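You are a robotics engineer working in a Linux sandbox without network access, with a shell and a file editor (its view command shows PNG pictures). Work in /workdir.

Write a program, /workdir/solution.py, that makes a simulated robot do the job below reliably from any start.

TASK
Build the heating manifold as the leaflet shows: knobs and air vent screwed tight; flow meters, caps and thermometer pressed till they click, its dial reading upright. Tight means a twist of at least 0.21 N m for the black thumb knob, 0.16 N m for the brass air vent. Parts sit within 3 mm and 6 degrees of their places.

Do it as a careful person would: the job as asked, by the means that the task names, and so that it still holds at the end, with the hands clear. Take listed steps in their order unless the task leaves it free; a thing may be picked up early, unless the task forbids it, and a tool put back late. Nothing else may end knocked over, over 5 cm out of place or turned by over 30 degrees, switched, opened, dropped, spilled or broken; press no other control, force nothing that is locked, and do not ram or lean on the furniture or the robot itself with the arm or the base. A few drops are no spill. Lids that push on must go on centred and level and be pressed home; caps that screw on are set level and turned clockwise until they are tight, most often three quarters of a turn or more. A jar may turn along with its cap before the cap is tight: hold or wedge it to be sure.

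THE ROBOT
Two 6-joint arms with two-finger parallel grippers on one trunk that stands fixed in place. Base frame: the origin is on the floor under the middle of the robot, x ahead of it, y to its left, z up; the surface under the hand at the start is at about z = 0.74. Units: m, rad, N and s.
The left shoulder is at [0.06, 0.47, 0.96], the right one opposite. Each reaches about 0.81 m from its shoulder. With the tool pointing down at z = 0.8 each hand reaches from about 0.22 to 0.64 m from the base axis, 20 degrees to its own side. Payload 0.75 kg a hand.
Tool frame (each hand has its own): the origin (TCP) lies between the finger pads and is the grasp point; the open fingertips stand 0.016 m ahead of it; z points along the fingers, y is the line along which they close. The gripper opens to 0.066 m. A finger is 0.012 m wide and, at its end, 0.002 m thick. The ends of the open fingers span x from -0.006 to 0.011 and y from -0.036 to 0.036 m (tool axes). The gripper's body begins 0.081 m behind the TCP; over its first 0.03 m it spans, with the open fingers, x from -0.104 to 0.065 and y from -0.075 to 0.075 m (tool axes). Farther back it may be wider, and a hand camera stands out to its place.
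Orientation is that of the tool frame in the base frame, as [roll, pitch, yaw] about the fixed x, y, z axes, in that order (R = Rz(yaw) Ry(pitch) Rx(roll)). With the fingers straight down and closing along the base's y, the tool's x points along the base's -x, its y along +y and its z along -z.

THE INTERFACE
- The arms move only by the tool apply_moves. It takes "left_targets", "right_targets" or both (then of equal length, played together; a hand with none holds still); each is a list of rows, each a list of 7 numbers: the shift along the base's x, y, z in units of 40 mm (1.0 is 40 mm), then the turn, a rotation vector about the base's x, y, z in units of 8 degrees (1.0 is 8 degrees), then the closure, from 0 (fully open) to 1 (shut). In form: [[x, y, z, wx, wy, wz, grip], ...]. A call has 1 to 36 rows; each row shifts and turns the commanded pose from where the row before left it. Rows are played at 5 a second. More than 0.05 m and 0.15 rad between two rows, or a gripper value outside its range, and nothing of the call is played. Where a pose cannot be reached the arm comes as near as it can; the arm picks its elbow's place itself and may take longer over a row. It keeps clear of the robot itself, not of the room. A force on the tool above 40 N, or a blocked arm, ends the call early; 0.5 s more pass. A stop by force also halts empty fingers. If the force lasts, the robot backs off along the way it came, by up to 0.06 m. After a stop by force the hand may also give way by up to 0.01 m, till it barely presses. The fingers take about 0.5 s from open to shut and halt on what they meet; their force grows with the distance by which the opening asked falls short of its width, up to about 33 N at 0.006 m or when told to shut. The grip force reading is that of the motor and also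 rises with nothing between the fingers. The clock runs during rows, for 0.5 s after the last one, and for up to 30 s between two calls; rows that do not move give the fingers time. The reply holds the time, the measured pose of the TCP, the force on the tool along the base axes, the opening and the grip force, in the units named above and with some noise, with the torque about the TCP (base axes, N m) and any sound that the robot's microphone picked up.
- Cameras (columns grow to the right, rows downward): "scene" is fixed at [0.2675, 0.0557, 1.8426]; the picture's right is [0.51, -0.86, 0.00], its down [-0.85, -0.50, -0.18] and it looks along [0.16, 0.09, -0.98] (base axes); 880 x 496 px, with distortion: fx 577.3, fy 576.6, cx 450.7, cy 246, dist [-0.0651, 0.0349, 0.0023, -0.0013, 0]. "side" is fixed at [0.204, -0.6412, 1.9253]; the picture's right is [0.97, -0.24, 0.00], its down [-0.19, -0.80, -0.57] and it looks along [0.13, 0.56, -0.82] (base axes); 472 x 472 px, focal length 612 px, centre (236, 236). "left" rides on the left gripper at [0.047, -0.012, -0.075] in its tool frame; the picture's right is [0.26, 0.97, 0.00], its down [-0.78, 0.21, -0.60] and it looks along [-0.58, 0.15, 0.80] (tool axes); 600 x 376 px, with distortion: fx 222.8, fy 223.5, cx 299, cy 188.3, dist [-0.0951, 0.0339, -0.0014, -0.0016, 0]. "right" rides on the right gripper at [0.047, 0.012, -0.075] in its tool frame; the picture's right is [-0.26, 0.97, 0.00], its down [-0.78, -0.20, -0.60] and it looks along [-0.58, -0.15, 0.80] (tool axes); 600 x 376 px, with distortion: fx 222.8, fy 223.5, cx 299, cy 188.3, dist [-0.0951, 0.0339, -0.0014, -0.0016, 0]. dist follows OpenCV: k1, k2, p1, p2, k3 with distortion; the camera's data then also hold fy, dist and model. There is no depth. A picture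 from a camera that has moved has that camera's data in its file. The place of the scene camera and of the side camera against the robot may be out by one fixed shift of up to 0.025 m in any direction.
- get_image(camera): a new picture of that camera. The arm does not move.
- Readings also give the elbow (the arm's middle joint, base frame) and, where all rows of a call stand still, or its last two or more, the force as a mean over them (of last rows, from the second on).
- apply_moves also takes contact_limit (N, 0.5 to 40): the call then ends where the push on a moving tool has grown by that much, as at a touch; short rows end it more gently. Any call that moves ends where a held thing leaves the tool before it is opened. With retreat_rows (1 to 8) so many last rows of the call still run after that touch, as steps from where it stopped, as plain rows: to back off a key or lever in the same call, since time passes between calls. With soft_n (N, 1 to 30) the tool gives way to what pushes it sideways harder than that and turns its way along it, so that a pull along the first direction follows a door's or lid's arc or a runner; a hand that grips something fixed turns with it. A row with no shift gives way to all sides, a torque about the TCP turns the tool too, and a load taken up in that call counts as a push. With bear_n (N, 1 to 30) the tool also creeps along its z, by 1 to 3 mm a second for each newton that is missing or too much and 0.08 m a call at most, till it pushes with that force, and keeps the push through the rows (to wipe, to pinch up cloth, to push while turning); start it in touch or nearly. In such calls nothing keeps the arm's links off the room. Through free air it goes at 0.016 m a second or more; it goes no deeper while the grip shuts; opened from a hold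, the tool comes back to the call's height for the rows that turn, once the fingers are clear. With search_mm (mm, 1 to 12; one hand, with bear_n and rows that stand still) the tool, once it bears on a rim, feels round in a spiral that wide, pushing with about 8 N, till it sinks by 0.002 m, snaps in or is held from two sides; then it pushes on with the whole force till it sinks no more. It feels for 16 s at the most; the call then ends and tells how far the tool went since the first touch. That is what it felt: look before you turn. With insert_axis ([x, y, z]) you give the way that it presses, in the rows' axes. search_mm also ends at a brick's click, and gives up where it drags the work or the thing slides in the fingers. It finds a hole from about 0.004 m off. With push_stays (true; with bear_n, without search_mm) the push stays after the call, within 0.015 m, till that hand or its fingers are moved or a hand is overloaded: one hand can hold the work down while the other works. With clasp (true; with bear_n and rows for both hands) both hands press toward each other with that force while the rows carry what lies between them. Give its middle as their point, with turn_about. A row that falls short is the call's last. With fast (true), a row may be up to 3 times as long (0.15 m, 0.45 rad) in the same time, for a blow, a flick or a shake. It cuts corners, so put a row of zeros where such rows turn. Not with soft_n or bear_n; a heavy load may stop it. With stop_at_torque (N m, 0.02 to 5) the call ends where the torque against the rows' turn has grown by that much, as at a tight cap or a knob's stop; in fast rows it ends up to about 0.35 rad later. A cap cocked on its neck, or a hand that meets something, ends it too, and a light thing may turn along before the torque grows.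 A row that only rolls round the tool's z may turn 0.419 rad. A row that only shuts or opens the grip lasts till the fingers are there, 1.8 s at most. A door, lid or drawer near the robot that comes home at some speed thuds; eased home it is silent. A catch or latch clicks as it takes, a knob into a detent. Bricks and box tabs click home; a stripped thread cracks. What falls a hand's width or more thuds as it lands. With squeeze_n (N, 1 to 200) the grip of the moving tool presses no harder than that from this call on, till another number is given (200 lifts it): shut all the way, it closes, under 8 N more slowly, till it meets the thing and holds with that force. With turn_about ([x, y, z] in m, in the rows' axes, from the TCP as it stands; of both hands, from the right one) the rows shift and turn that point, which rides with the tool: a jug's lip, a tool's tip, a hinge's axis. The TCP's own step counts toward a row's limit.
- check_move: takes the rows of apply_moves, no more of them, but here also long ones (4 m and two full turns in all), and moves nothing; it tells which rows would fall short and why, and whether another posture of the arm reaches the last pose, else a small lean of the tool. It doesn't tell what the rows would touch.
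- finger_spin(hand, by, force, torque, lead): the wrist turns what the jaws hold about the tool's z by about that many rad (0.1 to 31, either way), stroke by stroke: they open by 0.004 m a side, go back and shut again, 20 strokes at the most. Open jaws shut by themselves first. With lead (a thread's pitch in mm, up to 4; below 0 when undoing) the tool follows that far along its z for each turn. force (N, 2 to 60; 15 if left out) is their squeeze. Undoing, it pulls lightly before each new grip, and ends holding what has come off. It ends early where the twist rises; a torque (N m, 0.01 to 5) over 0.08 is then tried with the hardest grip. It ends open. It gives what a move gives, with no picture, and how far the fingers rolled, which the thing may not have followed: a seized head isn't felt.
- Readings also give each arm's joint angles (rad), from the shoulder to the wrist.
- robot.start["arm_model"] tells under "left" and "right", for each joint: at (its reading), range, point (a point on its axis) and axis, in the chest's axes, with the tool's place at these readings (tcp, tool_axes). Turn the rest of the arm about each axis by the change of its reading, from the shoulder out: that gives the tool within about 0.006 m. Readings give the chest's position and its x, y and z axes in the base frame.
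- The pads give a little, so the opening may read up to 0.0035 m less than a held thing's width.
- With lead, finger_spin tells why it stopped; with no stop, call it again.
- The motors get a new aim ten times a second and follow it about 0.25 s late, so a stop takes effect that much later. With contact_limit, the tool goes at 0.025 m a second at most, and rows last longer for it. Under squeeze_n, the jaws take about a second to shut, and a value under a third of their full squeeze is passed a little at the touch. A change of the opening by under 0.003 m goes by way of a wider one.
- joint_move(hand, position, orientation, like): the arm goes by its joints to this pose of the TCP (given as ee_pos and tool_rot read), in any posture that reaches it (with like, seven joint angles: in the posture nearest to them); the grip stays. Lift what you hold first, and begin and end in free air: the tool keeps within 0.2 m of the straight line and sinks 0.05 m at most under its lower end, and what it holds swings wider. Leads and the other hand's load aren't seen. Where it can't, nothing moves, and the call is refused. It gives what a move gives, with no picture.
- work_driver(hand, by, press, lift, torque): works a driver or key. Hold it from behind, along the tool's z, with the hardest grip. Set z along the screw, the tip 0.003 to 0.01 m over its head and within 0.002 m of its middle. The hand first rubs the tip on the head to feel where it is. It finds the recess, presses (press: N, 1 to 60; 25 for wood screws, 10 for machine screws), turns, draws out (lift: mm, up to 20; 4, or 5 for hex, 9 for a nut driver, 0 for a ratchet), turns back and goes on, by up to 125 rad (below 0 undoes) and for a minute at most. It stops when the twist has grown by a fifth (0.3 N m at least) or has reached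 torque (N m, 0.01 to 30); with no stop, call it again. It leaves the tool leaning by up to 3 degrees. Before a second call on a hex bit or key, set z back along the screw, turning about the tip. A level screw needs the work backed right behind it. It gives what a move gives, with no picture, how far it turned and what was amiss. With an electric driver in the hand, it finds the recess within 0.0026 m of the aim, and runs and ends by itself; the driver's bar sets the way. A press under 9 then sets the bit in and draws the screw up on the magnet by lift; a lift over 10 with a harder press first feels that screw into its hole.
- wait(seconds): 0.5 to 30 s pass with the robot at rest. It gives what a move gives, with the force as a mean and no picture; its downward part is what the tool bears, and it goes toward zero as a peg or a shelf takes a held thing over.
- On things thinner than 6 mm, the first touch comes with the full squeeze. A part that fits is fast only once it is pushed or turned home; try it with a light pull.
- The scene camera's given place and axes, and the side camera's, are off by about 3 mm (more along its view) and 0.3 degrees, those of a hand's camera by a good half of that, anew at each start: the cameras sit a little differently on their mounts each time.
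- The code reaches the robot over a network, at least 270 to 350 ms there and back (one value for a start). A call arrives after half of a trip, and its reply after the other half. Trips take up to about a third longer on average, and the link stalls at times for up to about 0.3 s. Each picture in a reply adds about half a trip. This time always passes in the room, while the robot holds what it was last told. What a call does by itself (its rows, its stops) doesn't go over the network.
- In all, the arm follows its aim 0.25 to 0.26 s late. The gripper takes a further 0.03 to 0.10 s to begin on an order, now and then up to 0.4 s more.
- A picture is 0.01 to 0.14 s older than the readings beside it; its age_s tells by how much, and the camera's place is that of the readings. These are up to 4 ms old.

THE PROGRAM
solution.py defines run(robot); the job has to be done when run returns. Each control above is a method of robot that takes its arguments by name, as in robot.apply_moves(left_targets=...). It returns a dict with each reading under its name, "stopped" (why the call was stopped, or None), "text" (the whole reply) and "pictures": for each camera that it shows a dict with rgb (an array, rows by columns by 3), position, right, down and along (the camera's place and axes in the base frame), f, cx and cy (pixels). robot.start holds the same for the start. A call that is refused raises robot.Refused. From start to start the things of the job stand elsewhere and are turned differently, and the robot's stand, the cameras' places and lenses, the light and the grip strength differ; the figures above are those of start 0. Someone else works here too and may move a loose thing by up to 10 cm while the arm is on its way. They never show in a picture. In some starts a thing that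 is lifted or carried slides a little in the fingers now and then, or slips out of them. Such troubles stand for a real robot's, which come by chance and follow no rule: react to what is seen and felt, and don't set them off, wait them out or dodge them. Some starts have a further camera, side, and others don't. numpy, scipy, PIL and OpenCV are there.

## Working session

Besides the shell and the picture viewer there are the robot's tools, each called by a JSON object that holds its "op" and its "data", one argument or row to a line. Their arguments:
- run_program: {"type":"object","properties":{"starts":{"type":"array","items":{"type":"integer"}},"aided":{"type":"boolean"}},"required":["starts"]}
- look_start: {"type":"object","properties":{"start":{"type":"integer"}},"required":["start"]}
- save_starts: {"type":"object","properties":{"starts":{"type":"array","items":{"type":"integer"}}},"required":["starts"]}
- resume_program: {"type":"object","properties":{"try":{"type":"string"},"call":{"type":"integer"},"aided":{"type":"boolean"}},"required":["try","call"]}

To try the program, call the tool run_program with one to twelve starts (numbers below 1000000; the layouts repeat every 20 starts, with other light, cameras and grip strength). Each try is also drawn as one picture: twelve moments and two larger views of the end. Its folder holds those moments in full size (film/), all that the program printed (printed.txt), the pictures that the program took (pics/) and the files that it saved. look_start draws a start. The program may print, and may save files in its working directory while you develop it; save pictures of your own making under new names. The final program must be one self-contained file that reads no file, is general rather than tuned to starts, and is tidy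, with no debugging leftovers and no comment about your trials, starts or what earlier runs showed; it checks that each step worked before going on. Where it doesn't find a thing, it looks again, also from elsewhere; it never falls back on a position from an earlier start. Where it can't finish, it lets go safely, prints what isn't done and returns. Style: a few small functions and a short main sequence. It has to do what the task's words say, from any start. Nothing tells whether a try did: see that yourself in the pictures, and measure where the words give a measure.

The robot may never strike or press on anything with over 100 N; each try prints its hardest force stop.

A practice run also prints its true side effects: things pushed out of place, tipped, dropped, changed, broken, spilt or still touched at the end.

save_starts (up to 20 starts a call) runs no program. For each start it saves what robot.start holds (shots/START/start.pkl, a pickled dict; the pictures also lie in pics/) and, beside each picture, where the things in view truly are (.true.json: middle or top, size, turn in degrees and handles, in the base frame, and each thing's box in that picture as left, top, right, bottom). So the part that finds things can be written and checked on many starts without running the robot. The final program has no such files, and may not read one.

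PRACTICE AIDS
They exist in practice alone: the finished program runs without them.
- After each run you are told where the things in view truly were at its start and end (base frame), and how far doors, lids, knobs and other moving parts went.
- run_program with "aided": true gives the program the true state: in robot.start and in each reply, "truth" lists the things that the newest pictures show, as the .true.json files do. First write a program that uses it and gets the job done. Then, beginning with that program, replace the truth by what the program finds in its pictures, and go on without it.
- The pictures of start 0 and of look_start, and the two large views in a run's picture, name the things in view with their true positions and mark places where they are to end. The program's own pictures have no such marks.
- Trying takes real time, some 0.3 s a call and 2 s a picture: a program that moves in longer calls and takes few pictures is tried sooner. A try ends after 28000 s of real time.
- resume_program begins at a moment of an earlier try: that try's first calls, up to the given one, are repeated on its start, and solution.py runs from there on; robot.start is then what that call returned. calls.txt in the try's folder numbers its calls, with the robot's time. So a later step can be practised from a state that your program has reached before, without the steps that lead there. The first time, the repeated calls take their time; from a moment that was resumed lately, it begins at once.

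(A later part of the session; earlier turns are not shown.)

View /workdir/v/a.png

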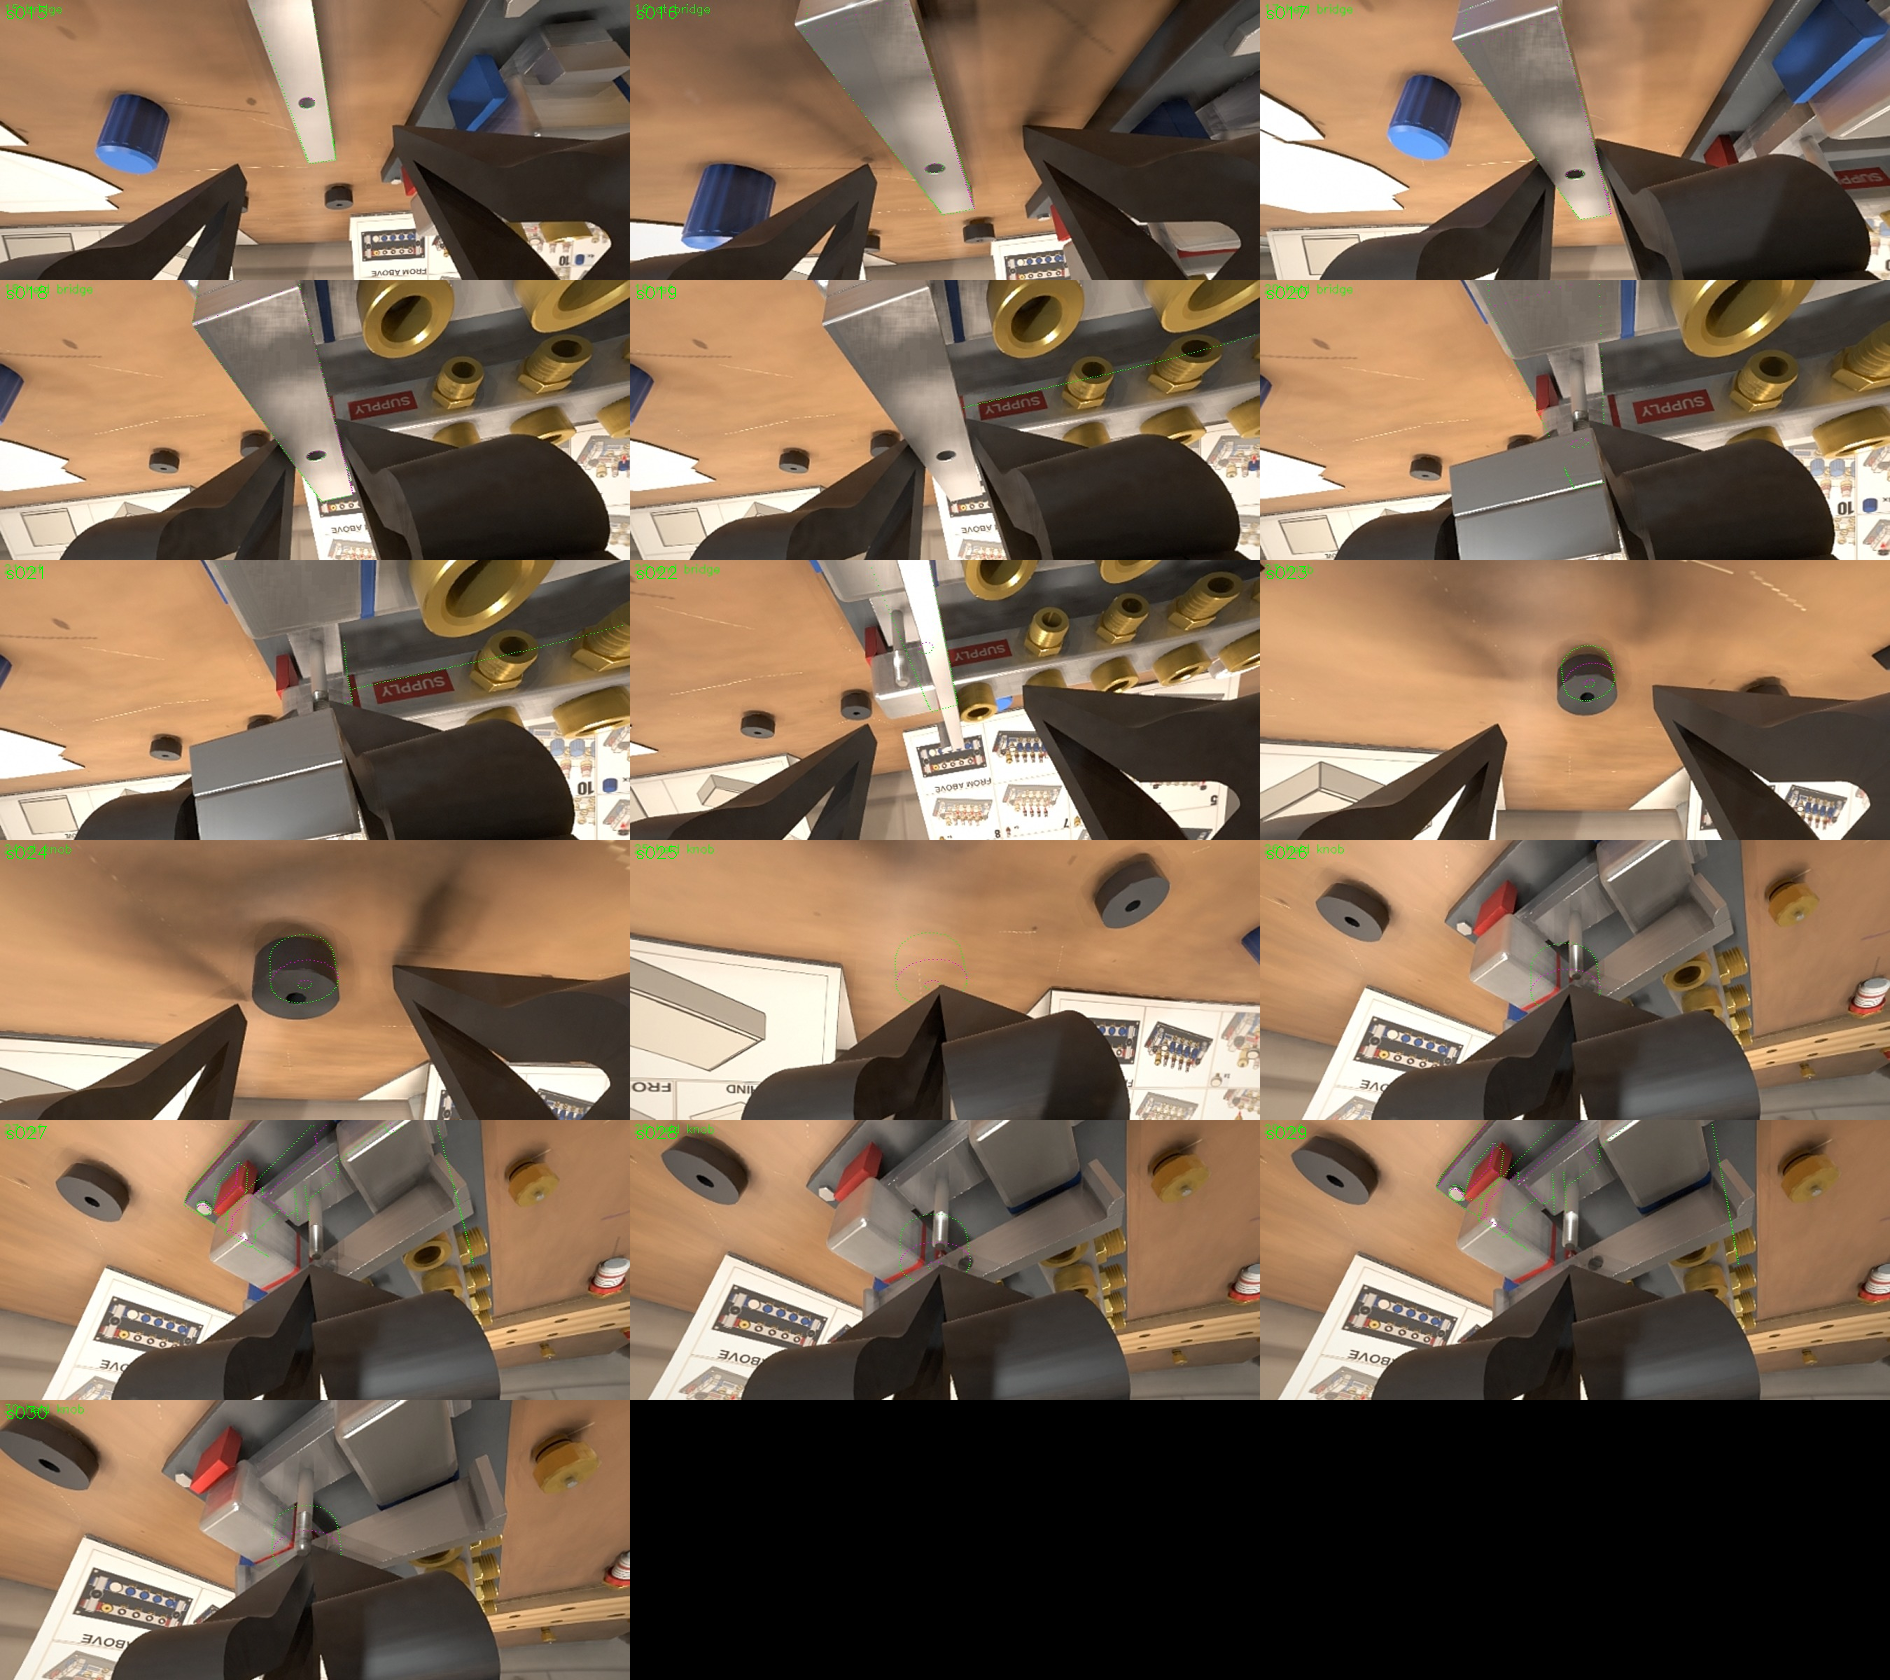

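```bash
cd /workdir && ls && wc -l src/*.py *.py
```

```text
ba.py
core.py
dev.py
exp.py
explib.py
explib2.py
fiterr.py
gauge.py
kin.py
mk.sh
mont.py
pics
plot.py
pm.py
runs
shots
solution.py
spy.py
src
start0
v
   158 src/a_geometry.py
    78 src/b_models.py
   172 src/c_vision.py
   205 src/d_arm.py
    88 ba.py
    62 core.py
    35 dev.py
    27 exp.py
    35 explib.py
    54 explib2.py
    41 fiterr.py
     9 gauge.py
    19 kin.py
    19 mont.py
     9 plot.py
   107 pm.py
   721 solution.py
    27 spy.py
  1866 total
```

```bash
cd /workdir && cat src/a_geometry.py src/b_models.py src/c_vision.py
```

```text
"""Builds the heating manifold: bars, bridges, knobs, vent, flow meters, inserts, caps, thermometer.

Every part has a small solid model. The scene camera finds the parts roughly; the hand cameras
fit the models' edges to place them exactly, and calibrate the arms against the base plate.
Poses are 4 x 4 matrices in metres; the models' measures are in millimetres.
"""
import functools
import itertools

import cv2
import numpy as np
from scipy.spatial.transform import Rotation

MM = 0.001
DEG = np.pi / 180
BENCH = 0.74
HANDS = ("left", "right")


class Trouble(Exception):
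    """A step did not work out."""


# ---------------------------------------------------------------- poses

def pose(position=(0, 0, 0), turn=(0, 0, 0)):
    """Pose from a position and a rotation vector."""
    matrix = np.eye(4)
    matrix[:3, :3] = cv2.Rodrigues(np.array(turn, float))[0]
    matrix[:3, 3] = position
    return matrix


def inverse(matrix):
    result = np.eye(4)
    result[:3, :3] = matrix[:3, :3].T
    result[:3, 3] = -matrix[:3, 3] @ matrix[:3, :3]
    return result


def apply(matrix, points):
    return np.asarray(points) @ matrix[:3, :3].T + matrix[:3, 3]


def nudged(matrix, step):
    """The pose shifted by step[:3] and turned about its own origin by step[3:], in the outer axes."""
    result = pose(matrix[:3, 3] + step[:3], step[3:])
    result[:3, :3] = result[:3, :3] @ matrix[:3, :3]
    return result


def raised(matrix, height):
    return nudged(matrix, (0, 0, height, 0, 0, 0))


def difference(goal, start):
    """The step that nudges start into goal."""
    turn = Rotation.from_matrix(goal[:3, :3] @ start[:3, :3].T).as_rotvec()
    return np.r_[goal[:3, 3] - start[:3, 3], turn]


def lever(offset):
    """Maps a step of a pose to the step of a pose that rides with it at this offset."""
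    result = np.eye(6)
    result[:3, 3:] = np.cross(np.eye(3), offset).T
    return result


def unit(vectors):
    return vectors / (np.linalg.norm(vectors, axis=-1, keepdims=True) + 1e-12)


def yaw_of(matrix):
    return np.arctan2(matrix[1, 0], matrix[0, 0])


def spread(xy, z, lean, yaw):
    """Covariance of a step, from standard deviations in millimetres and degrees."""
    return np.diag(np.square([xy * MM, xy * MM, z * MM, lean * DEG, lean * DEG, yaw * DEG]))


# ---------------------------------------------------------------- solid models

BLUE, RED, BRASS, GREY, WHITE, DARK = range(6)


def block(colour, x, y, z):
    (x0, x1), (y0, y1), (z0, z1) = sorted(x), sorted(y), sorted(z)
    ring = [(x0, y0), (x1, y0), (x1, y1), (x0, y1)]
    return colour, np.c_[ring, [z0] * 4], np.c_[ring, [z1] * 4]


def wedge(colour, lower, upper):
    """A solid between two level rectangles, each (x range, y range, z)."""
    return (colour, *(block(colour, x, y, (z, z))[1] for x, y, z in (lower, upper)))


def drum(colour, radius, z, at=(0, 0), sides=20, top_radius=None):
    angles = np.arange(sides) * 2 * np.pi / sides
    ring = np.c_[np.cos(angles), np.sin(angles)]
    return (colour, np.c_[at + ring * radius, [z[0]] * sides],
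            np.c_[at + ring * (top_radius or radius), [z[1]] * sides])


def bore(radius, z, at=(0, 0)):
    """The dark mouth of a hole."""
    return drum(DARK, radius, (z, z + 0.1), at, 20 if radius > 4 else 12)


def moved(solid, position=(0, 0, 0), turn=(0, 0, 0)):
    colour, lower, upper = solid
    return colour, apply(pose(position, turn), lower), apply(pose(position, turn), upper)


class Model:
    """Convex prisms, each (colour, lower ring, upper ring), with points sampled along their edges."""

    def __init__(self, solids, spacing=2.0):
        self.solids = solids
        planes, samples, self.first_plane = [], [], []
        for index, (colour, lower, upper) in enumerate(solids):
            sides = unit(np.cross(np.roll(lower, -1, 0) - lower, upper - lower))
            bottom = -unit(np.cross(lower, np.roll(lower, -1, 0)).sum(0))
            top = unit(np.cross(upper, np.roll(upper, -1, 0)).sum(0))
            self.first_plane.append(len(planes))
            planes += [np.r_[n, -n @ p * MM] for n, p in zip([*sides, bottom, top], [*lower, lower[0], upper[0]])]
            for i in range(len(lower)):
                for a, b, faces, sharp in ((lower[i - 1], lower[i], (bottom, sides[i - 1]), True),
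                                           (upper[i - 1], upper[i], (top, sides[i - 1]), True),
                                           (lower[i], upper[i], (sides[i - 1], sides[i]), len(lower) < 8)):
                    count = int(np.linalg.norm(b - a) / spacing + 0.877) or 1
                    samples += [np.r_[(a + (b - a) * (k + 0.5) / count) * MM, (b - a) / count * MM, *faces,
                                      sharp, colour, index] for k in range(count)]
        self.planes = np.array(planes, np.float32)
        samples = np.array(samples)
        colours = np.array([solid[0] for solid in solids])
        touching = (self.depths(samples[:, :3]) < 0.05 * MM) & (samples[:, 14:] != np.arange(len(solids)))
        samples = samples[~(touching & (samples[:, 13:14] == colours)).any(1)]
        self.points, self.spans, self.face_a, self.face_b = (samples[:, i:i + 3] for i in (0, 3, 6, 9))
        self.sharp, self.colour = samples[:, 12] > 0, samples[:, 13].astype(int)
        self.corners = np.vstack([ring for solid in solids for ring in solid[1:]]) * MM
        self.low, self.high = self.corners.min(0), self.corners.max(0)

    def heights(self, points):
        return np.asarray(points, np.float32) @ self.planes[:, :3].T + self.planes[:, 3]

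    def depths(self, points):
        """About how far each point lies outside each solid."""
        return np.maximum.reduceat(self.heights(points), self.first_plane, axis=1)

    def hides(self, points, eye, margin=-0.3 * MM):
        """Which points cannot be seen from the eye."""
        start, end = self.heights(points) - margin, self.heights(eye) - margin
        with np.errstate(divide="ignore", invalid="ignore"):
            crossing = start / (start - end)
        enter = np.maximum.reduceat(np.where(start > 0, np.where(end > 0, 2, crossing), 0), self.first_plane, axis=1)
        leave = np.minimum.reduceat(np.where((start <= 0) & (end > 0), crossing, 1), self.first_plane, axis=1)
        return (enter < leave).any(1)


# ---------------------------------------------------------------- the things on the bench

PORTS = (84, 42, 0, -42, -84)
SLOT, SADDLE = 37, 122
PLATE_TOP, SADDLE_TOP, STUD_TOP, BAR_HEIGHT, PORT_TOP = 12, 24, 76, 30, 44
RACK_TOP = 18
RACK_HOLES = list(itertools.product((99, 35.5, -19, -71.8, -124.5), (-29.8, 29.8)))


def plate_model():
    solids = [block(DARK, (-78, 78), (-156, 156), (0, PLATE_TOP))]
    for end in (1, -1):
        y = (end * (SADDLE - 10), end * (SADDLE + 10))
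        solids += [block(GREY, (-60, 60), y, (PLATE_TOP, SADDLE_TOP)), block(GREY, (-21.4, 21.4), y, (SADDLE_TOP, 33)),
                   wedge(GREY, ((-21.4, 21.4), y, 33), ((-19, 19), y, 36)), drum(GREY, 3, (36, STUD_TOP), (0, end * SADDLE), 12)]
        for row, colour in ((1, RED), (-1, BLUE)):
            solids += [drum(GREY, 4.4, (PLATE_TOP, 16), (row * 69, end * 146), 12),
                       block(colour, (row * 25, row * 49), (end * 141, end * 148), (PLATE_TOP, 36)),
                       block(GREY, (row * 52.6, row * 60), y, (SADDLE_TOP, 33)),
                       wedge(GREY, ((row * 52.6, row * 60), y, 33), ((row * 55, row * 60), y, 36))]
    return Model(solids)


def bar_model(band):
    def beam(colour, y, half):
        ring = np.array([(2.5 - half, -half), (half - 2.5, -half), (half, 2.5 - half), (half, half - 2.5)])
        x, z = np.vstack([ring, -ring]).T
        return (colour, *(np.c_[x, [end] * 8, z + BAR_HEIGHT / 2] for end in sorted(y, reverse=True)))

    solids = [beam(GREY, (-139, 139), 15), beam(band, (102.5, 105.5), 15.15), beam(band, (-102.5, -105.5), 15.15)]
    for y in PORTS:
        solids += [drum(BRASS, 10.7, (BAR_HEIGHT, PORT_TOP), (0, y)), bore(6, PORT_TOP, (0, y))]
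    for y, (radius, span) in itertools.product(PORTS[:4], ((10.5, (15, 21)), (8, (21, 30)))):
        solids.append(moved(drum(BRASS, radius, span, sides=12), (0, y, 15), (0, -np.pi / 2, 0)))
    return Model(solids)


def turned(*steps, more=()):
    """A turned part from its steps: colour, radius, lower and upper height, and the upper radius of a cone."""
    return Model([drum(colour, radius, (low, high), top_radius=max(cone, default=None))
                  for colour, radius, low, high, *cone in steps] + list(more), 1.5)


@functools.lru_cache(None)
def finger_model(opening, solid=False):
    """Both fingers in the tool's frame: their open frames, or their bulk, which hides things."""
    solids = []
    for side in (1, -1):
        def cut(x, z):
            return x, (side * (opening / 2 + 0.102 * (16 - z)), side * (opening / 2 + 2.5 + 0.29 * (16 - z))), z
        solids += [wedge(DARK, cut((-6.8, 12.9), -1.2), cut((-0.7, 8.9), 16)),
                   wedge(DARK, cut((-25.9, -16.5), -55.4), cut((-6.8, 3), -1.2)),
                   wedge(DARK, cut((11.2, 22.6), -42.8), cut((3, 12.9), -1.2)),
                   wedge(DARK, cut((22.9, 27.3), -55.4), cut((11.2, 25.2), -42.8)),
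                   wedge(DARK, cut((-25, 26), -66), cut((-25.9, 27.3), -55.4))]
        if solid:
            solids += [wedge(DARK, cut((-22, 14), -46), cut((-6, 6), -1.2)),
                       block(DARK, (-27, 30.5), (side * (opening / 2 + 6), side * (opening / 2 + 33)), (-81, -46))]
    return Model(solids, 50 if solid else 2)


PLATE = plate_model()
RACK = Model([block(BRASS, (-148, 148), (-52.5, 52.5), (0, RACK_TOP))] + [bore(6, RACK_TOP, at) for at in RACK_HOLES])
MODELS = {
    "supply bar": bar_model(RED),
    "return bar": bar_model(BLUE),
    "bridge": Model([block(GREY, (-58, 58), (-10, 10), (7, 15)), block(GREY, (53, 58), (-10, 10), (0, 7)),
                     block(GREY, (-58, -53), (-10, 10), (0, 7)), bore(3.6, 15)]),
    "knob": turned((DARK, 8.5, 0, 5), (DARK, 14.4, 5, 18.5), more=[bore(3, 18.5)]),
    "vent": turned((BRASS, 5.2, 0, 12), (BRASS, 9.6, 12, 18.5), (BRASS, 14.2, 18.5, 56), (DARK, 3.6, 56, 64.5)),
    "flow meter": turned((BRASS, 5.6, 0, 11), (BRASS, 10.5, 11, 18), (RED, 9.6, 18, 28.5), (WHITE, 7.7, 28.5, 55.5),
                         (WHITE, 7.7, 55.5, 58, 6)),
    "insert": turned((BRASS, 5.6, 0, 10.5), (BRASS, 9.1, 10.5, 24.5), (GREY, 1.7, 24.5, 28.7)),
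    "cap": turned((BLUE, 14, 0, 32.5), (BLUE, 14, 32.5, 35, 12)),
    "thermometer": turned((BRASS, 5.6, 0, 21), (GREY, 17.5, 21, 33.5), (WHITE, 17, 33.5, 33.6)),
}


# ---------------------------------------------------------------- pictures and edge fitting

# For each colour: how its outline shows in log red, green and blue (inside minus outside), and
# how much a mere step in brightness counts.
CONTRAST = np.array([(-0.7, 0, 0.7), (1.1, -1.1, 0), (0.3, 1.2, -1.5), (-1.3, 0, 1.3), (-0.6, 0.4, 1.0), (-1.0, -0.4, 0.7)])
SHADING = np.array([0.15, 0.15, 0.25, 0.8, 0.3, 0.3])


class View:
    """A picture with its lens and the believed pose of its camera."""

    def __init__(self, picture, camera, occluders=()):
        self.rgb, self.camera, self.occluders = picture["rgb"], camera, list(occluders)
        self.focal = np.array([picture["f"], picture.get("fy", picture["f"])])
        self.centre = np.array([picture["cx"], picture["cy"]])
        self.distortion = np.array(picture.get("dist", np.zeros(5)), float)
        self.size = np.array(self.rgb.shape[1::-1])
        self.logs = np.log(self.rgb.astype(np.float32) + 14)
        self.slopes = {}

    def project(self, points):
        local = apply(inverse(self.camera), points)
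        flat = np.clip(local[..., :2] / np.maximum(local[..., 2:], 1e-3), -3, 3)
        x, y = flat[..., 0], flat[..., 1]
        k1, k2, p1, p2, k3 = self.distortion
        r2 = x * x + y * y
        scale = 1 + r2 * (k1 + r2 * (k2 + r2 * k3))
        bent = np.stack([x * scale + 2 * p1 * x * y + p2 * (r2 + 2 * x * x),
                         y * scale + 2 * p2 * x * y + p1 * (r2 + 2 * y * y)], -1)
        return self.centre + self.focal * bent

    def on_level(self, pixel, z):
        """The point at height z that shows at this pixel."""
        matrix = np.array([[self.focal[0], 0, self.centre[0]], [0, self.focal[1], self.centre[1]], [0, 0, 1]])
        flat = cv2.undistortPoints(np.array([[pixel]], float), matrix, self.distortion).ravel()
        ray = self.camera[:3, :3] @ np.r_[flat, 1]
        return self.camera[:3, 3] + ray * (z - self.camera[2, 3]) / ray[2]

    def sees(self, points):
        seen = np.ones(len(points), bool)
        for model, place in self.occluders:
            back = inverse(place)
            seen[seen] = ~model.hides(apply(back, points[seen]), apply(back, self.camera[:3, 3]), 0.4 * MM)
        return seen

    def slope(self, blur):
        """Gradients of the colours' contrasts and of the brightness, scaled to the height of a step."""
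        if blur not in self.slopes:
            smooth = cv2.GaussianBlur(self.logs, (0, 0), blur) * (2.5 * np.hypot(blur, 0.9))
            mixed = smooth @ np.vstack([CONTRAST, [1 / 3] * 3]).T.astype(np.float32)
            self.slopes[blur] = np.stack(np.gradient(mixed, axis=(1, 0)), -1)
        return self.slopes[blur]


class Outline:
    """The edge points of a posed model that a view can see, and how they move with the pose."""

    def __init__(self, view, model, place, most=500):
        eye = apply(inverse(place), view.camera[:3, 3])
        sight = eye - model.points
        front_a, front_b = (sight * model.face_a).sum(1) > 0, (sight * model.face_b).sum(1) > 0
        index = np.flatnonzero((front_a != front_b) | (front_a & model.sharp))
        points = apply(place, model.points[index])
        pixels = view.project(points)
        along = view.project(points + model.spans[index] @ place[:3, :3].T) - pixels
        framed = ((pixels > 3) & (pixels < view.size - 4)).all(1)
        length = np.linalg.norm(along, axis=1) * framed
        self.stride = max(1.5, length.sum() / (2 * most))
        pick = np.flatnonzero(np.diff(np.floor(np.cumsum(length) / self.stride), prepend=0) > 0)
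        pick = pick[~model.hides(model.points[index[pick]], eye)]
        seen = view.sees(points[pick])
        self.share = framed.mean() * seen.sum() / max(len(seen), 1)
        pick = pick[seen]
        self.index, points, along = index[pick], points[pick], unit(along[pick])
        self.pixels = view.project(points)
        shifts = np.stack([view.project(points + 1e-5 * axis) - self.pixels for axis in np.eye(3)], -1) / 1e-5
        self.motion = np.concatenate([shifts, np.cross((points - place[:3, 3])[:, None], shifts)], -1)
        outward = np.cross(model.spans[self.index], sight[self.index])
        outward *= np.sign((outward * (model.face_a + model.face_b)[self.index]).sum(1))[:, None]
        normals = along[:, ::-1] * (1, -1)
        self.normals = normals * np.sign(np.einsum("ni,nij,nj->n", normals, shifts, outward @ place[:3, :3].T))[:, None]
        self.colour = model.colour[self.index]
        self.rim = (front_a != front_b)[self.index]
        self.weight = np.where(self.rim, 1.0, 0.4)

    def strength(self, view, pixels, blur):
        """How much the picture looks like each edge point's kind of edge at these pixels (..., n, 2)."""
        slope = view.slope(blur)
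        column, row = np.moveaxis(np.clip(pixels + 0.5, 0, view.size - 1).astype(int), -1, 0)
        colour = -(slope[row, column, self.colour] * self.normals).sum(-1)
        shade = np.abs((slope[row, column, -1] * self.normals).sum(-1))
        return np.tanh(1.5 * np.where(self.rim, np.maximum(colour, 0) + SHADING[self.colour] * shade, shade))

    def profiles(self, view, offsets):
        """Edge strength, interpolated, at these distances along each point's normal."""
        grid = (self.pixels[:, None] + offsets[:, None] * self.normals[:, None]).astype(np.float32)
        rise = np.gradient(cv2.remap(view.logs, grid, None, cv2.INTER_CUBIC, borderMode=cv2.BORDER_REPLICATE), offsets, axis=1)
        rise = cv2.GaussianBlur(rise, (9, 1), 2)
        colour = np.maximum(-np.einsum("nsc,nc->ns", rise, CONTRAST[self.colour]), 0)
        shade = np.abs(rise.mean(2))
        return 3 * np.where(self.rim[:, None], colour + SHADING[self.colour, None] * shade, shade)

    def offsets(self, view, reach):
        """For each point, the distance to the likeliest edge near it and that edge's weight."""
        steps = np.arange(-2 * reach - 1.5, 2 * reach + 1.6, 0.25)
        profile = self.profiles(view, steps)
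        peaks = (profile >= np.roll(profile, 1, 1)) & (profile > np.roll(profile, -1, 1))
        peaks[:, [0, -1]] = False
        merit = peaks * np.tanh(1.5 * profile) * np.exp(-0.5 * (steps / reach) ** 2)
        best = np.clip(merit.argmax(1), 1, len(steps) - 2)
        before, at, after = (profile[np.arange(len(best)), best + k] for k in (-1, 0, 1))
        fine = np.clip(0.5 * (after - before) / np.maximum(2 * at - before - after, 1e-6), -0.5, 0.5)
        return steps[best] + 0.25 * fine, merit.max(1) * self.weight


class Fit:
    """A model's pose in a view: the score tells how well its edges show, the share how much of it is in sight."""

    def __init__(self, view, model, guess, prior):
        self.view, self.model, self.guess = view, model, guess
        self.place, self.prior = guess, prior + 1e-14 * np.eye(6)
        self.score, self.share, self.information = 0.0, 0.0, np.zeros((6, 6))
        if self.search():
            self.polish()

    def search(self, draws=1500):
        """Draws poses from the prior and narrows down on the best of them, from blurred edges to sharp ones."""
        random = np.random.default_rng(0)
        root, stiffness = np.linalg.cholesky(self.prior), np.linalg.inv(self.prior)
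        steps, centre = None, np.zeros(6)
        for _ in range(8):
            outline = Outline(self.view, self.model, nudged(self.guess, centre), 110)
            if len(outline.index) < 12:
                return False
            moves = outline.motion.reshape(-1, 6) / np.sqrt(len(outline.index))
            if steps is None:
                width = np.linalg.norm(moves @ root)
                blur = 4 if width > 14 else 2 if width > 5 else 1
                steps = 1.3 * random.standard_normal((draws * (4 if width > 14 else 1), 6)) @ root.T
                steps[0] = 0
            else:
                cloud = np.linalg.inv(stiffness + moves.T @ moves * 6 / blur ** 2)
                steps = np.vstack([steps, np.repeat(steps, 15, 0) + random.multivariate_normal(np.zeros(6), cloud, 15 * len(steps), method="cholesky")])
            pixels = outline.pixels + ((steps - centre) @ outline.motion.reshape(-1, 6).T).reshape(len(steps), -1, 2)
            merit = outline.strength(self.view, pixels, blur) @ outline.weight / outline.weight.sum()
            merit -= 0.002 * np.einsum("ni,ij,nj->n", steps, stiffness, steps)
            steps = steps[np.argsort(-merit)[:30]]
            settled = np.linalg.norm(moves @ (steps[0] - centre)) < blur
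            centre = steps[0]
            if settled and blur == 1:
                break
            blur = max(1, blur // 2) if settled else blur
        self.place = nudged(self.guess, centre)
        return True

    def polish(self):
        """Gauss-Newton steps on the distances to the nearest edges."""
        stiffness = np.linalg.inv(self.prior)
        for reach in (1.8, 1.3, 1.0, 0.8, 0.8):
            outline = Outline(self.view, self.model, self.place)
            if len(outline.index) < 12:
                return
            offsets, weights = outline.offsets(self.view, reach)
            slopes = np.einsum("ni,nij->nj", outline.normals, outline.motion)
            weighted = slopes.T * weights * min(1.0, outline.stride / 8) / 0.5 ** 2
            self.information = weighted @ slopes
            pull = weighted @ offsets - stiffness @ difference(self.place, self.guess)
            self.place = nudged(self.place, np.linalg.solve(self.information + stiffness, pull))
        self.score = weights.sum() / outline.weight.sum()
        self.share = outline.share
```

```bash
cd /workdir && cat src/d_arm.py
```

```text
# ---------------------------------------------------------------- arms

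UPPER_ARM, FOREARM, WRIST_TO_TOOL, ELBOW_CRANK = 0.30586, 0.3, 0.19974, 0.196
FULL_OPENING = 66


def about(axis, angles):
    """Rotation matrices about the x (0), y (1) or z (2) axis."""
    matrix = np.zeros(np.shape(angles) + (3, 3))
    i, j = (axis + 1) % 3, (axis + 2) % 3
    matrix[..., axis, axis] = 1
    matrix[..., i, i] = matrix[..., j, j] = np.cos(angles)
    matrix[..., j, i], matrix[..., i, j] = np.sin(angles), -np.sin(angles)
    return matrix


def camera_of(picture):
    axes = np.column_stack([picture["right"], picture["down"], picture["along"]])
    return pose(picture["position"], Rotation.from_matrix(axes).as_rotvec())


class Linkage:
    """An arm's kinematics, with the errors of its joint readings as far as they have been learned."""

    def __init__(self, start, name):
        geometry = start["arm_model"][name]
        self.side = np.sign(geometry["axis"][0][2])
        self.shoulder = np.add(start["chest position"], geometry["point"][1])
        self.errors = np.zeros(15)
        self.doubt = np.diag(np.square([1 * DEG] * 3 + [2 * DEG] * 3 + [0.25 * DEG] * 6 + [0.015, 0.015, 0.001]))

    def chain(self, joints):
        """Tool poses, joint axes and points on these axes."""
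        waist, shoulder, elbow, twist, pitch, roll = np.moveaxis(joints, -1, 0)
        base = about(2, self.side * waist)
        forearm = base @ about(1, shoulder + elbow)
        wrist = forearm @ about(2, self.side * twist)
        tool = np.zeros(waist.shape + (4, 4))
        tool[..., :3, :3] = wrist @ about(1, pitch) @ about(2, self.side * roll)
        middle = self.shoulder + UPPER_ARM * (base @ about(1, shoulder + ELBOW_CRANK))[..., 2]
        end = middle + FOREARM * forearm[..., 2]
        tool[..., :3, 3], tool[..., 3, 3] = end + WRIST_TO_TOOL * tool[..., :3, 2], 1
        axes = [self.side * base[..., 2], base[..., 1], base[..., 1], self.side * forearm[..., 2], wrist[..., 1],
                self.side * tool[..., :3, 2]]
        return tool, np.stack(axes, -2), np.stack(np.broadcast_arrays(self.shoulder, self.shoulder, middle, end, end, end), -2)

    def unchain(self, tools):
        """Joint angles for tool poses; the elbow is straight where the pose is too far."""
        x, y, z = np.moveaxis(tools[..., :3, 3] - WRIST_TO_TOOL * tools[..., :3, 2] - self.shoulder, -1, 0)
        cosine = (x * x + y * y + z * z - UPPER_ARM ** 2 - FOREARM ** 2) / (2 * UPPER_ARM * FOREARM)
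        heading, bend = np.arctan2(y, x), np.arccos(np.clip(cosine, -1, 1))
        upper = np.arctan2(np.hypot(x, y), z) - np.arctan2(FOREARM * np.sin(bend), UPPER_ARM + FOREARM * np.cos(bend))
        hand = about(1, -upper - bend) @ about(2, -heading) @ tools[..., :3, :3]
        return np.stack([self.side * heading, upper - ELBOW_CRANK, bend + ELBOW_CRANK,
                         self.side * np.arctan2(hand[..., 1, 2], hand[..., 0, 2]), np.arccos(np.clip(hand[..., 2, 2], -1, 1)),
                         self.side * np.arctan2(hand[..., 2, 1], -hand[..., 2, 0])], -1)

    def loads(self, joints):
        """Rough torques of the arm's own weight on its joints."""
        tool, axes, points = self.chain(joints)
        hand = (tool[..., :3, 3] - 0.11 * tool[..., :3, 2] - 0.012 * tool[..., :3, 0])[..., None, :]
        moment = 9 * (hand - points) + 8 * (points[..., 3:4, :] - points)
        moment[..., :2, :] += 8 * (points[..., 2:3, :] - self.shoulder)
        return np.cross(axes, moment)[..., 2] * -1

    def influence(self, joints):
        """How the joints' true angles depend on the first twelve errors: offsets, sag and play."""
        loads = self.loads(joints)[..., None, :]
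        every = np.broadcast_to(np.eye(6), loads.shape[:-2] + (6, 6))
        return np.concatenate([every, (every * loads)[..., 1:5], (every * np.tanh(loads / 0.05))[..., 3:5]], -1)

    def tool_at(self, joints):
        tools = self.chain(joints + self.influence(joints) @ self.errors[:12])[0]
        tools[..., :3, 3] += self.errors[12:]
        return tools

    def joints_for(self, tools):
        tools = np.array(tools)
        tools[..., :3, 3] -= self.errors[12:]
        joints = self.unchain(tools)
        return joints - self.influence(joints - self.errors[:6]) @ self.errors[:12]

    def sensitivity(self, joints, point):
        """The step of a point that rides with the tool, per unit of each error."""
        _, axes, points = self.chain(joints)
        return np.c_[np.r_[np.cross(axes, point - self.errors[12:] - points).T, axes.T] @ self.influence(joints), np.eye(6, 3)]

    def play(self, joints, point):
        """Covariance of such a point's step from what no calibration removes."""
        slopes = self.sensitivity(joints, point)[:, :6] * [0.08, 0.1, 0.1, 0.15, 0.2, 0.15] * DEG
        return slopes @ slopes.T + spread(0.2, 0.2, 0.05, 0.05)

    def vagueness(self, joints, point):
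        """Covariance of the step by which a fixed thing at this point may seem to be off."""
        slopes = self.sensitivity(joints, point)
        return slopes @ self.doubt @ slopes.T + self.play(joints, point)

    def learn(self, joints, truth, fit):
        """Kalman update from a fit of something whose pose is known."""
        slopes = -self.sensitivity(joints, truth[:3, 3])
        weight = fit.information @ np.linalg.inv(np.eye(6) + self.play(joints, truth[:3, 3]) @ fit.information)
        self.doubt = np.linalg.inv(np.linalg.inv(self.doubt) + slopes.T @ weight @ slopes)
        self.errors = self.errors + self.doubt @ slopes.T @ weight @ difference(fit.place, truth)


def eased(count):
    """Shares of the way after each of so many rows, starting and ending gently."""
    share = np.arange(1, count + 1) / count
    return 0.35 * share + 0.65 * share * share * (3 - 2 * share)


def straight(start, goal, pace=0.025):
    """Tool poses, one a row, on the straight way to the goal."""
    step = difference(goal, start)
    count = int(max(np.linalg.norm(step[:3]) / pace, np.linalg.norm(step[3:]) / (3.5 * pace))) + 1
    return np.array([nudged(start, step * share) for share in eased(count)])


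class Arm(Linkage):
    """Moves one arm and looks through its camera."""

    def __init__(self, robot, name):
        super().__init__(robot.start, name)
        self.robot, self.name = robot, name
        self.slack, self.closure = np.zeros(6), 0.0
        self.note(robot.start)
        picture = robot.start["pictures"][name]
        self.lens = self.mount = inverse(self.chain(self.joints)[0]) @ camera_of(picture)
        self.lens_doubt = spread(1.7, 1.7, 0.15, 0.15)
        self.find_fingers(picture)

    def note(self, reply):
        self.reply = reply
        turn = Rotation.from_euler("xyz", reply[self.name + "_tool_rot"]).as_rotvec()
        self.joints = self.unchain(pose(reply[self.name + "_ee_pos"], turn))
        self.opening = reply[self.name + "_gripper_width"] / MM
        return reply

    @property
    def tool(self):
        return self.tool_at(self.joints)

    def find_fingers(self, picture):
        """Learns how the camera sits on the gripper from a picture of the open fingers."""
        fit = Fit(View(picture, self.lens), finger_model(FULL_OPENING), np.eye(4), self.lens_doubt)
        if fit.score > 0.25:
            self.lens = inverse(fit.place) @ self.lens
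            self.lens_doubt = np.linalg.inv(np.linalg.inv(self.lens_doubt) + 0.1 * fit.information)

    def look(self):
        self.picture = self.robot.get_image(camera=self.name)["pictures"][self.name]
        self.joints = self.unchain(camera_of(self.picture) @ inverse(self.mount))
        return self.view()

    def view(self):
        """The last picture, seen from where the camera is now believed to have been."""
        return View(self.picture, self.tool @ self.lens, [(finger_model(round(self.opening), True), self.tool)])

    def play_rows(self, steps, **options):
        rows = [[*map(float, step[:3] / 0.04), *map(float, step[3:] / (8 * DEG)), self.closure] for step in steps]
        return self.note(self.robot.apply_moves(**{self.name + "_targets": rows}, **options))

    def follow(self, path, still=1, **options):
        """Runs through joint angles, one set a row, leading each joint by what its friction holds back."""
        bands = np.abs(self.loads(path)) * [0, 0.0011, 0.0003, 0, 0, 0] + [0.003, 0.004, 0.001, 0.002, 0.001, 0.001]
        aims = [self.joints + self.slack]
        for before, joints, band in zip([self.joints, *path], path, bands):
            self.slack = np.clip(self.slack + 5.5 * (joints - before), -band, band)
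            aims.append(joints + self.slack)
        tools = self.chain(np.array(aims))[0]
        steps = []
        for start, end in zip(tools, tools[1:]):
            step = difference(end, start)
            count = int(max(np.linalg.norm(step[:3]) / 0.049, np.linalg.norm(step[3:]) / 0.148)) + 1
            steps += [step / count] * count
        steps += [np.zeros(6)] * still
        for first in range(0, len(steps), 36):
            if self.play_rows(steps[first:first + 36], **options)["stopped"]:
                break
        return self.reply

    def slide(self, goal, pace=0.025, **options):
        """Moves the tool straight to the goal."""
        return self.follow(self.joints_for(straight(self.tool, goal, pace)), **options)

    def settle(self, goal, across=1.0, upward=2.0, tries=5):
        """Slides to the goal until the readings lie within so many millimetres of it."""
        for _ in range(tries):
            miss = difference(goal, self.tool)
            if np.hypot(*miss[:2]) < across * MM and abs(miss[2]) < upward * MM and np.linalg.norm(miss[3:]) < 1.2 * DEG:
                return True
            if self.slide(goal, 0.015)["stopped"]:
                break
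        return False

    def swing(self, joints):
        """Joint angles, one set a row, on the straight way through joint space."""
        count = int(np.max(np.abs(joints - self.joints) / [0.055, 0.055, 0.07, 0.11, 0.11, 0.11])) + 1
        return self.joints + np.outer(eased(count), joints - self.joints)

    def set_fingers(self, opening, **options):
        self.closure = float(np.clip(1 - opening / FULL_OPENING, 0, 1))
        return self.play_rows([np.zeros(6)], **options)
```

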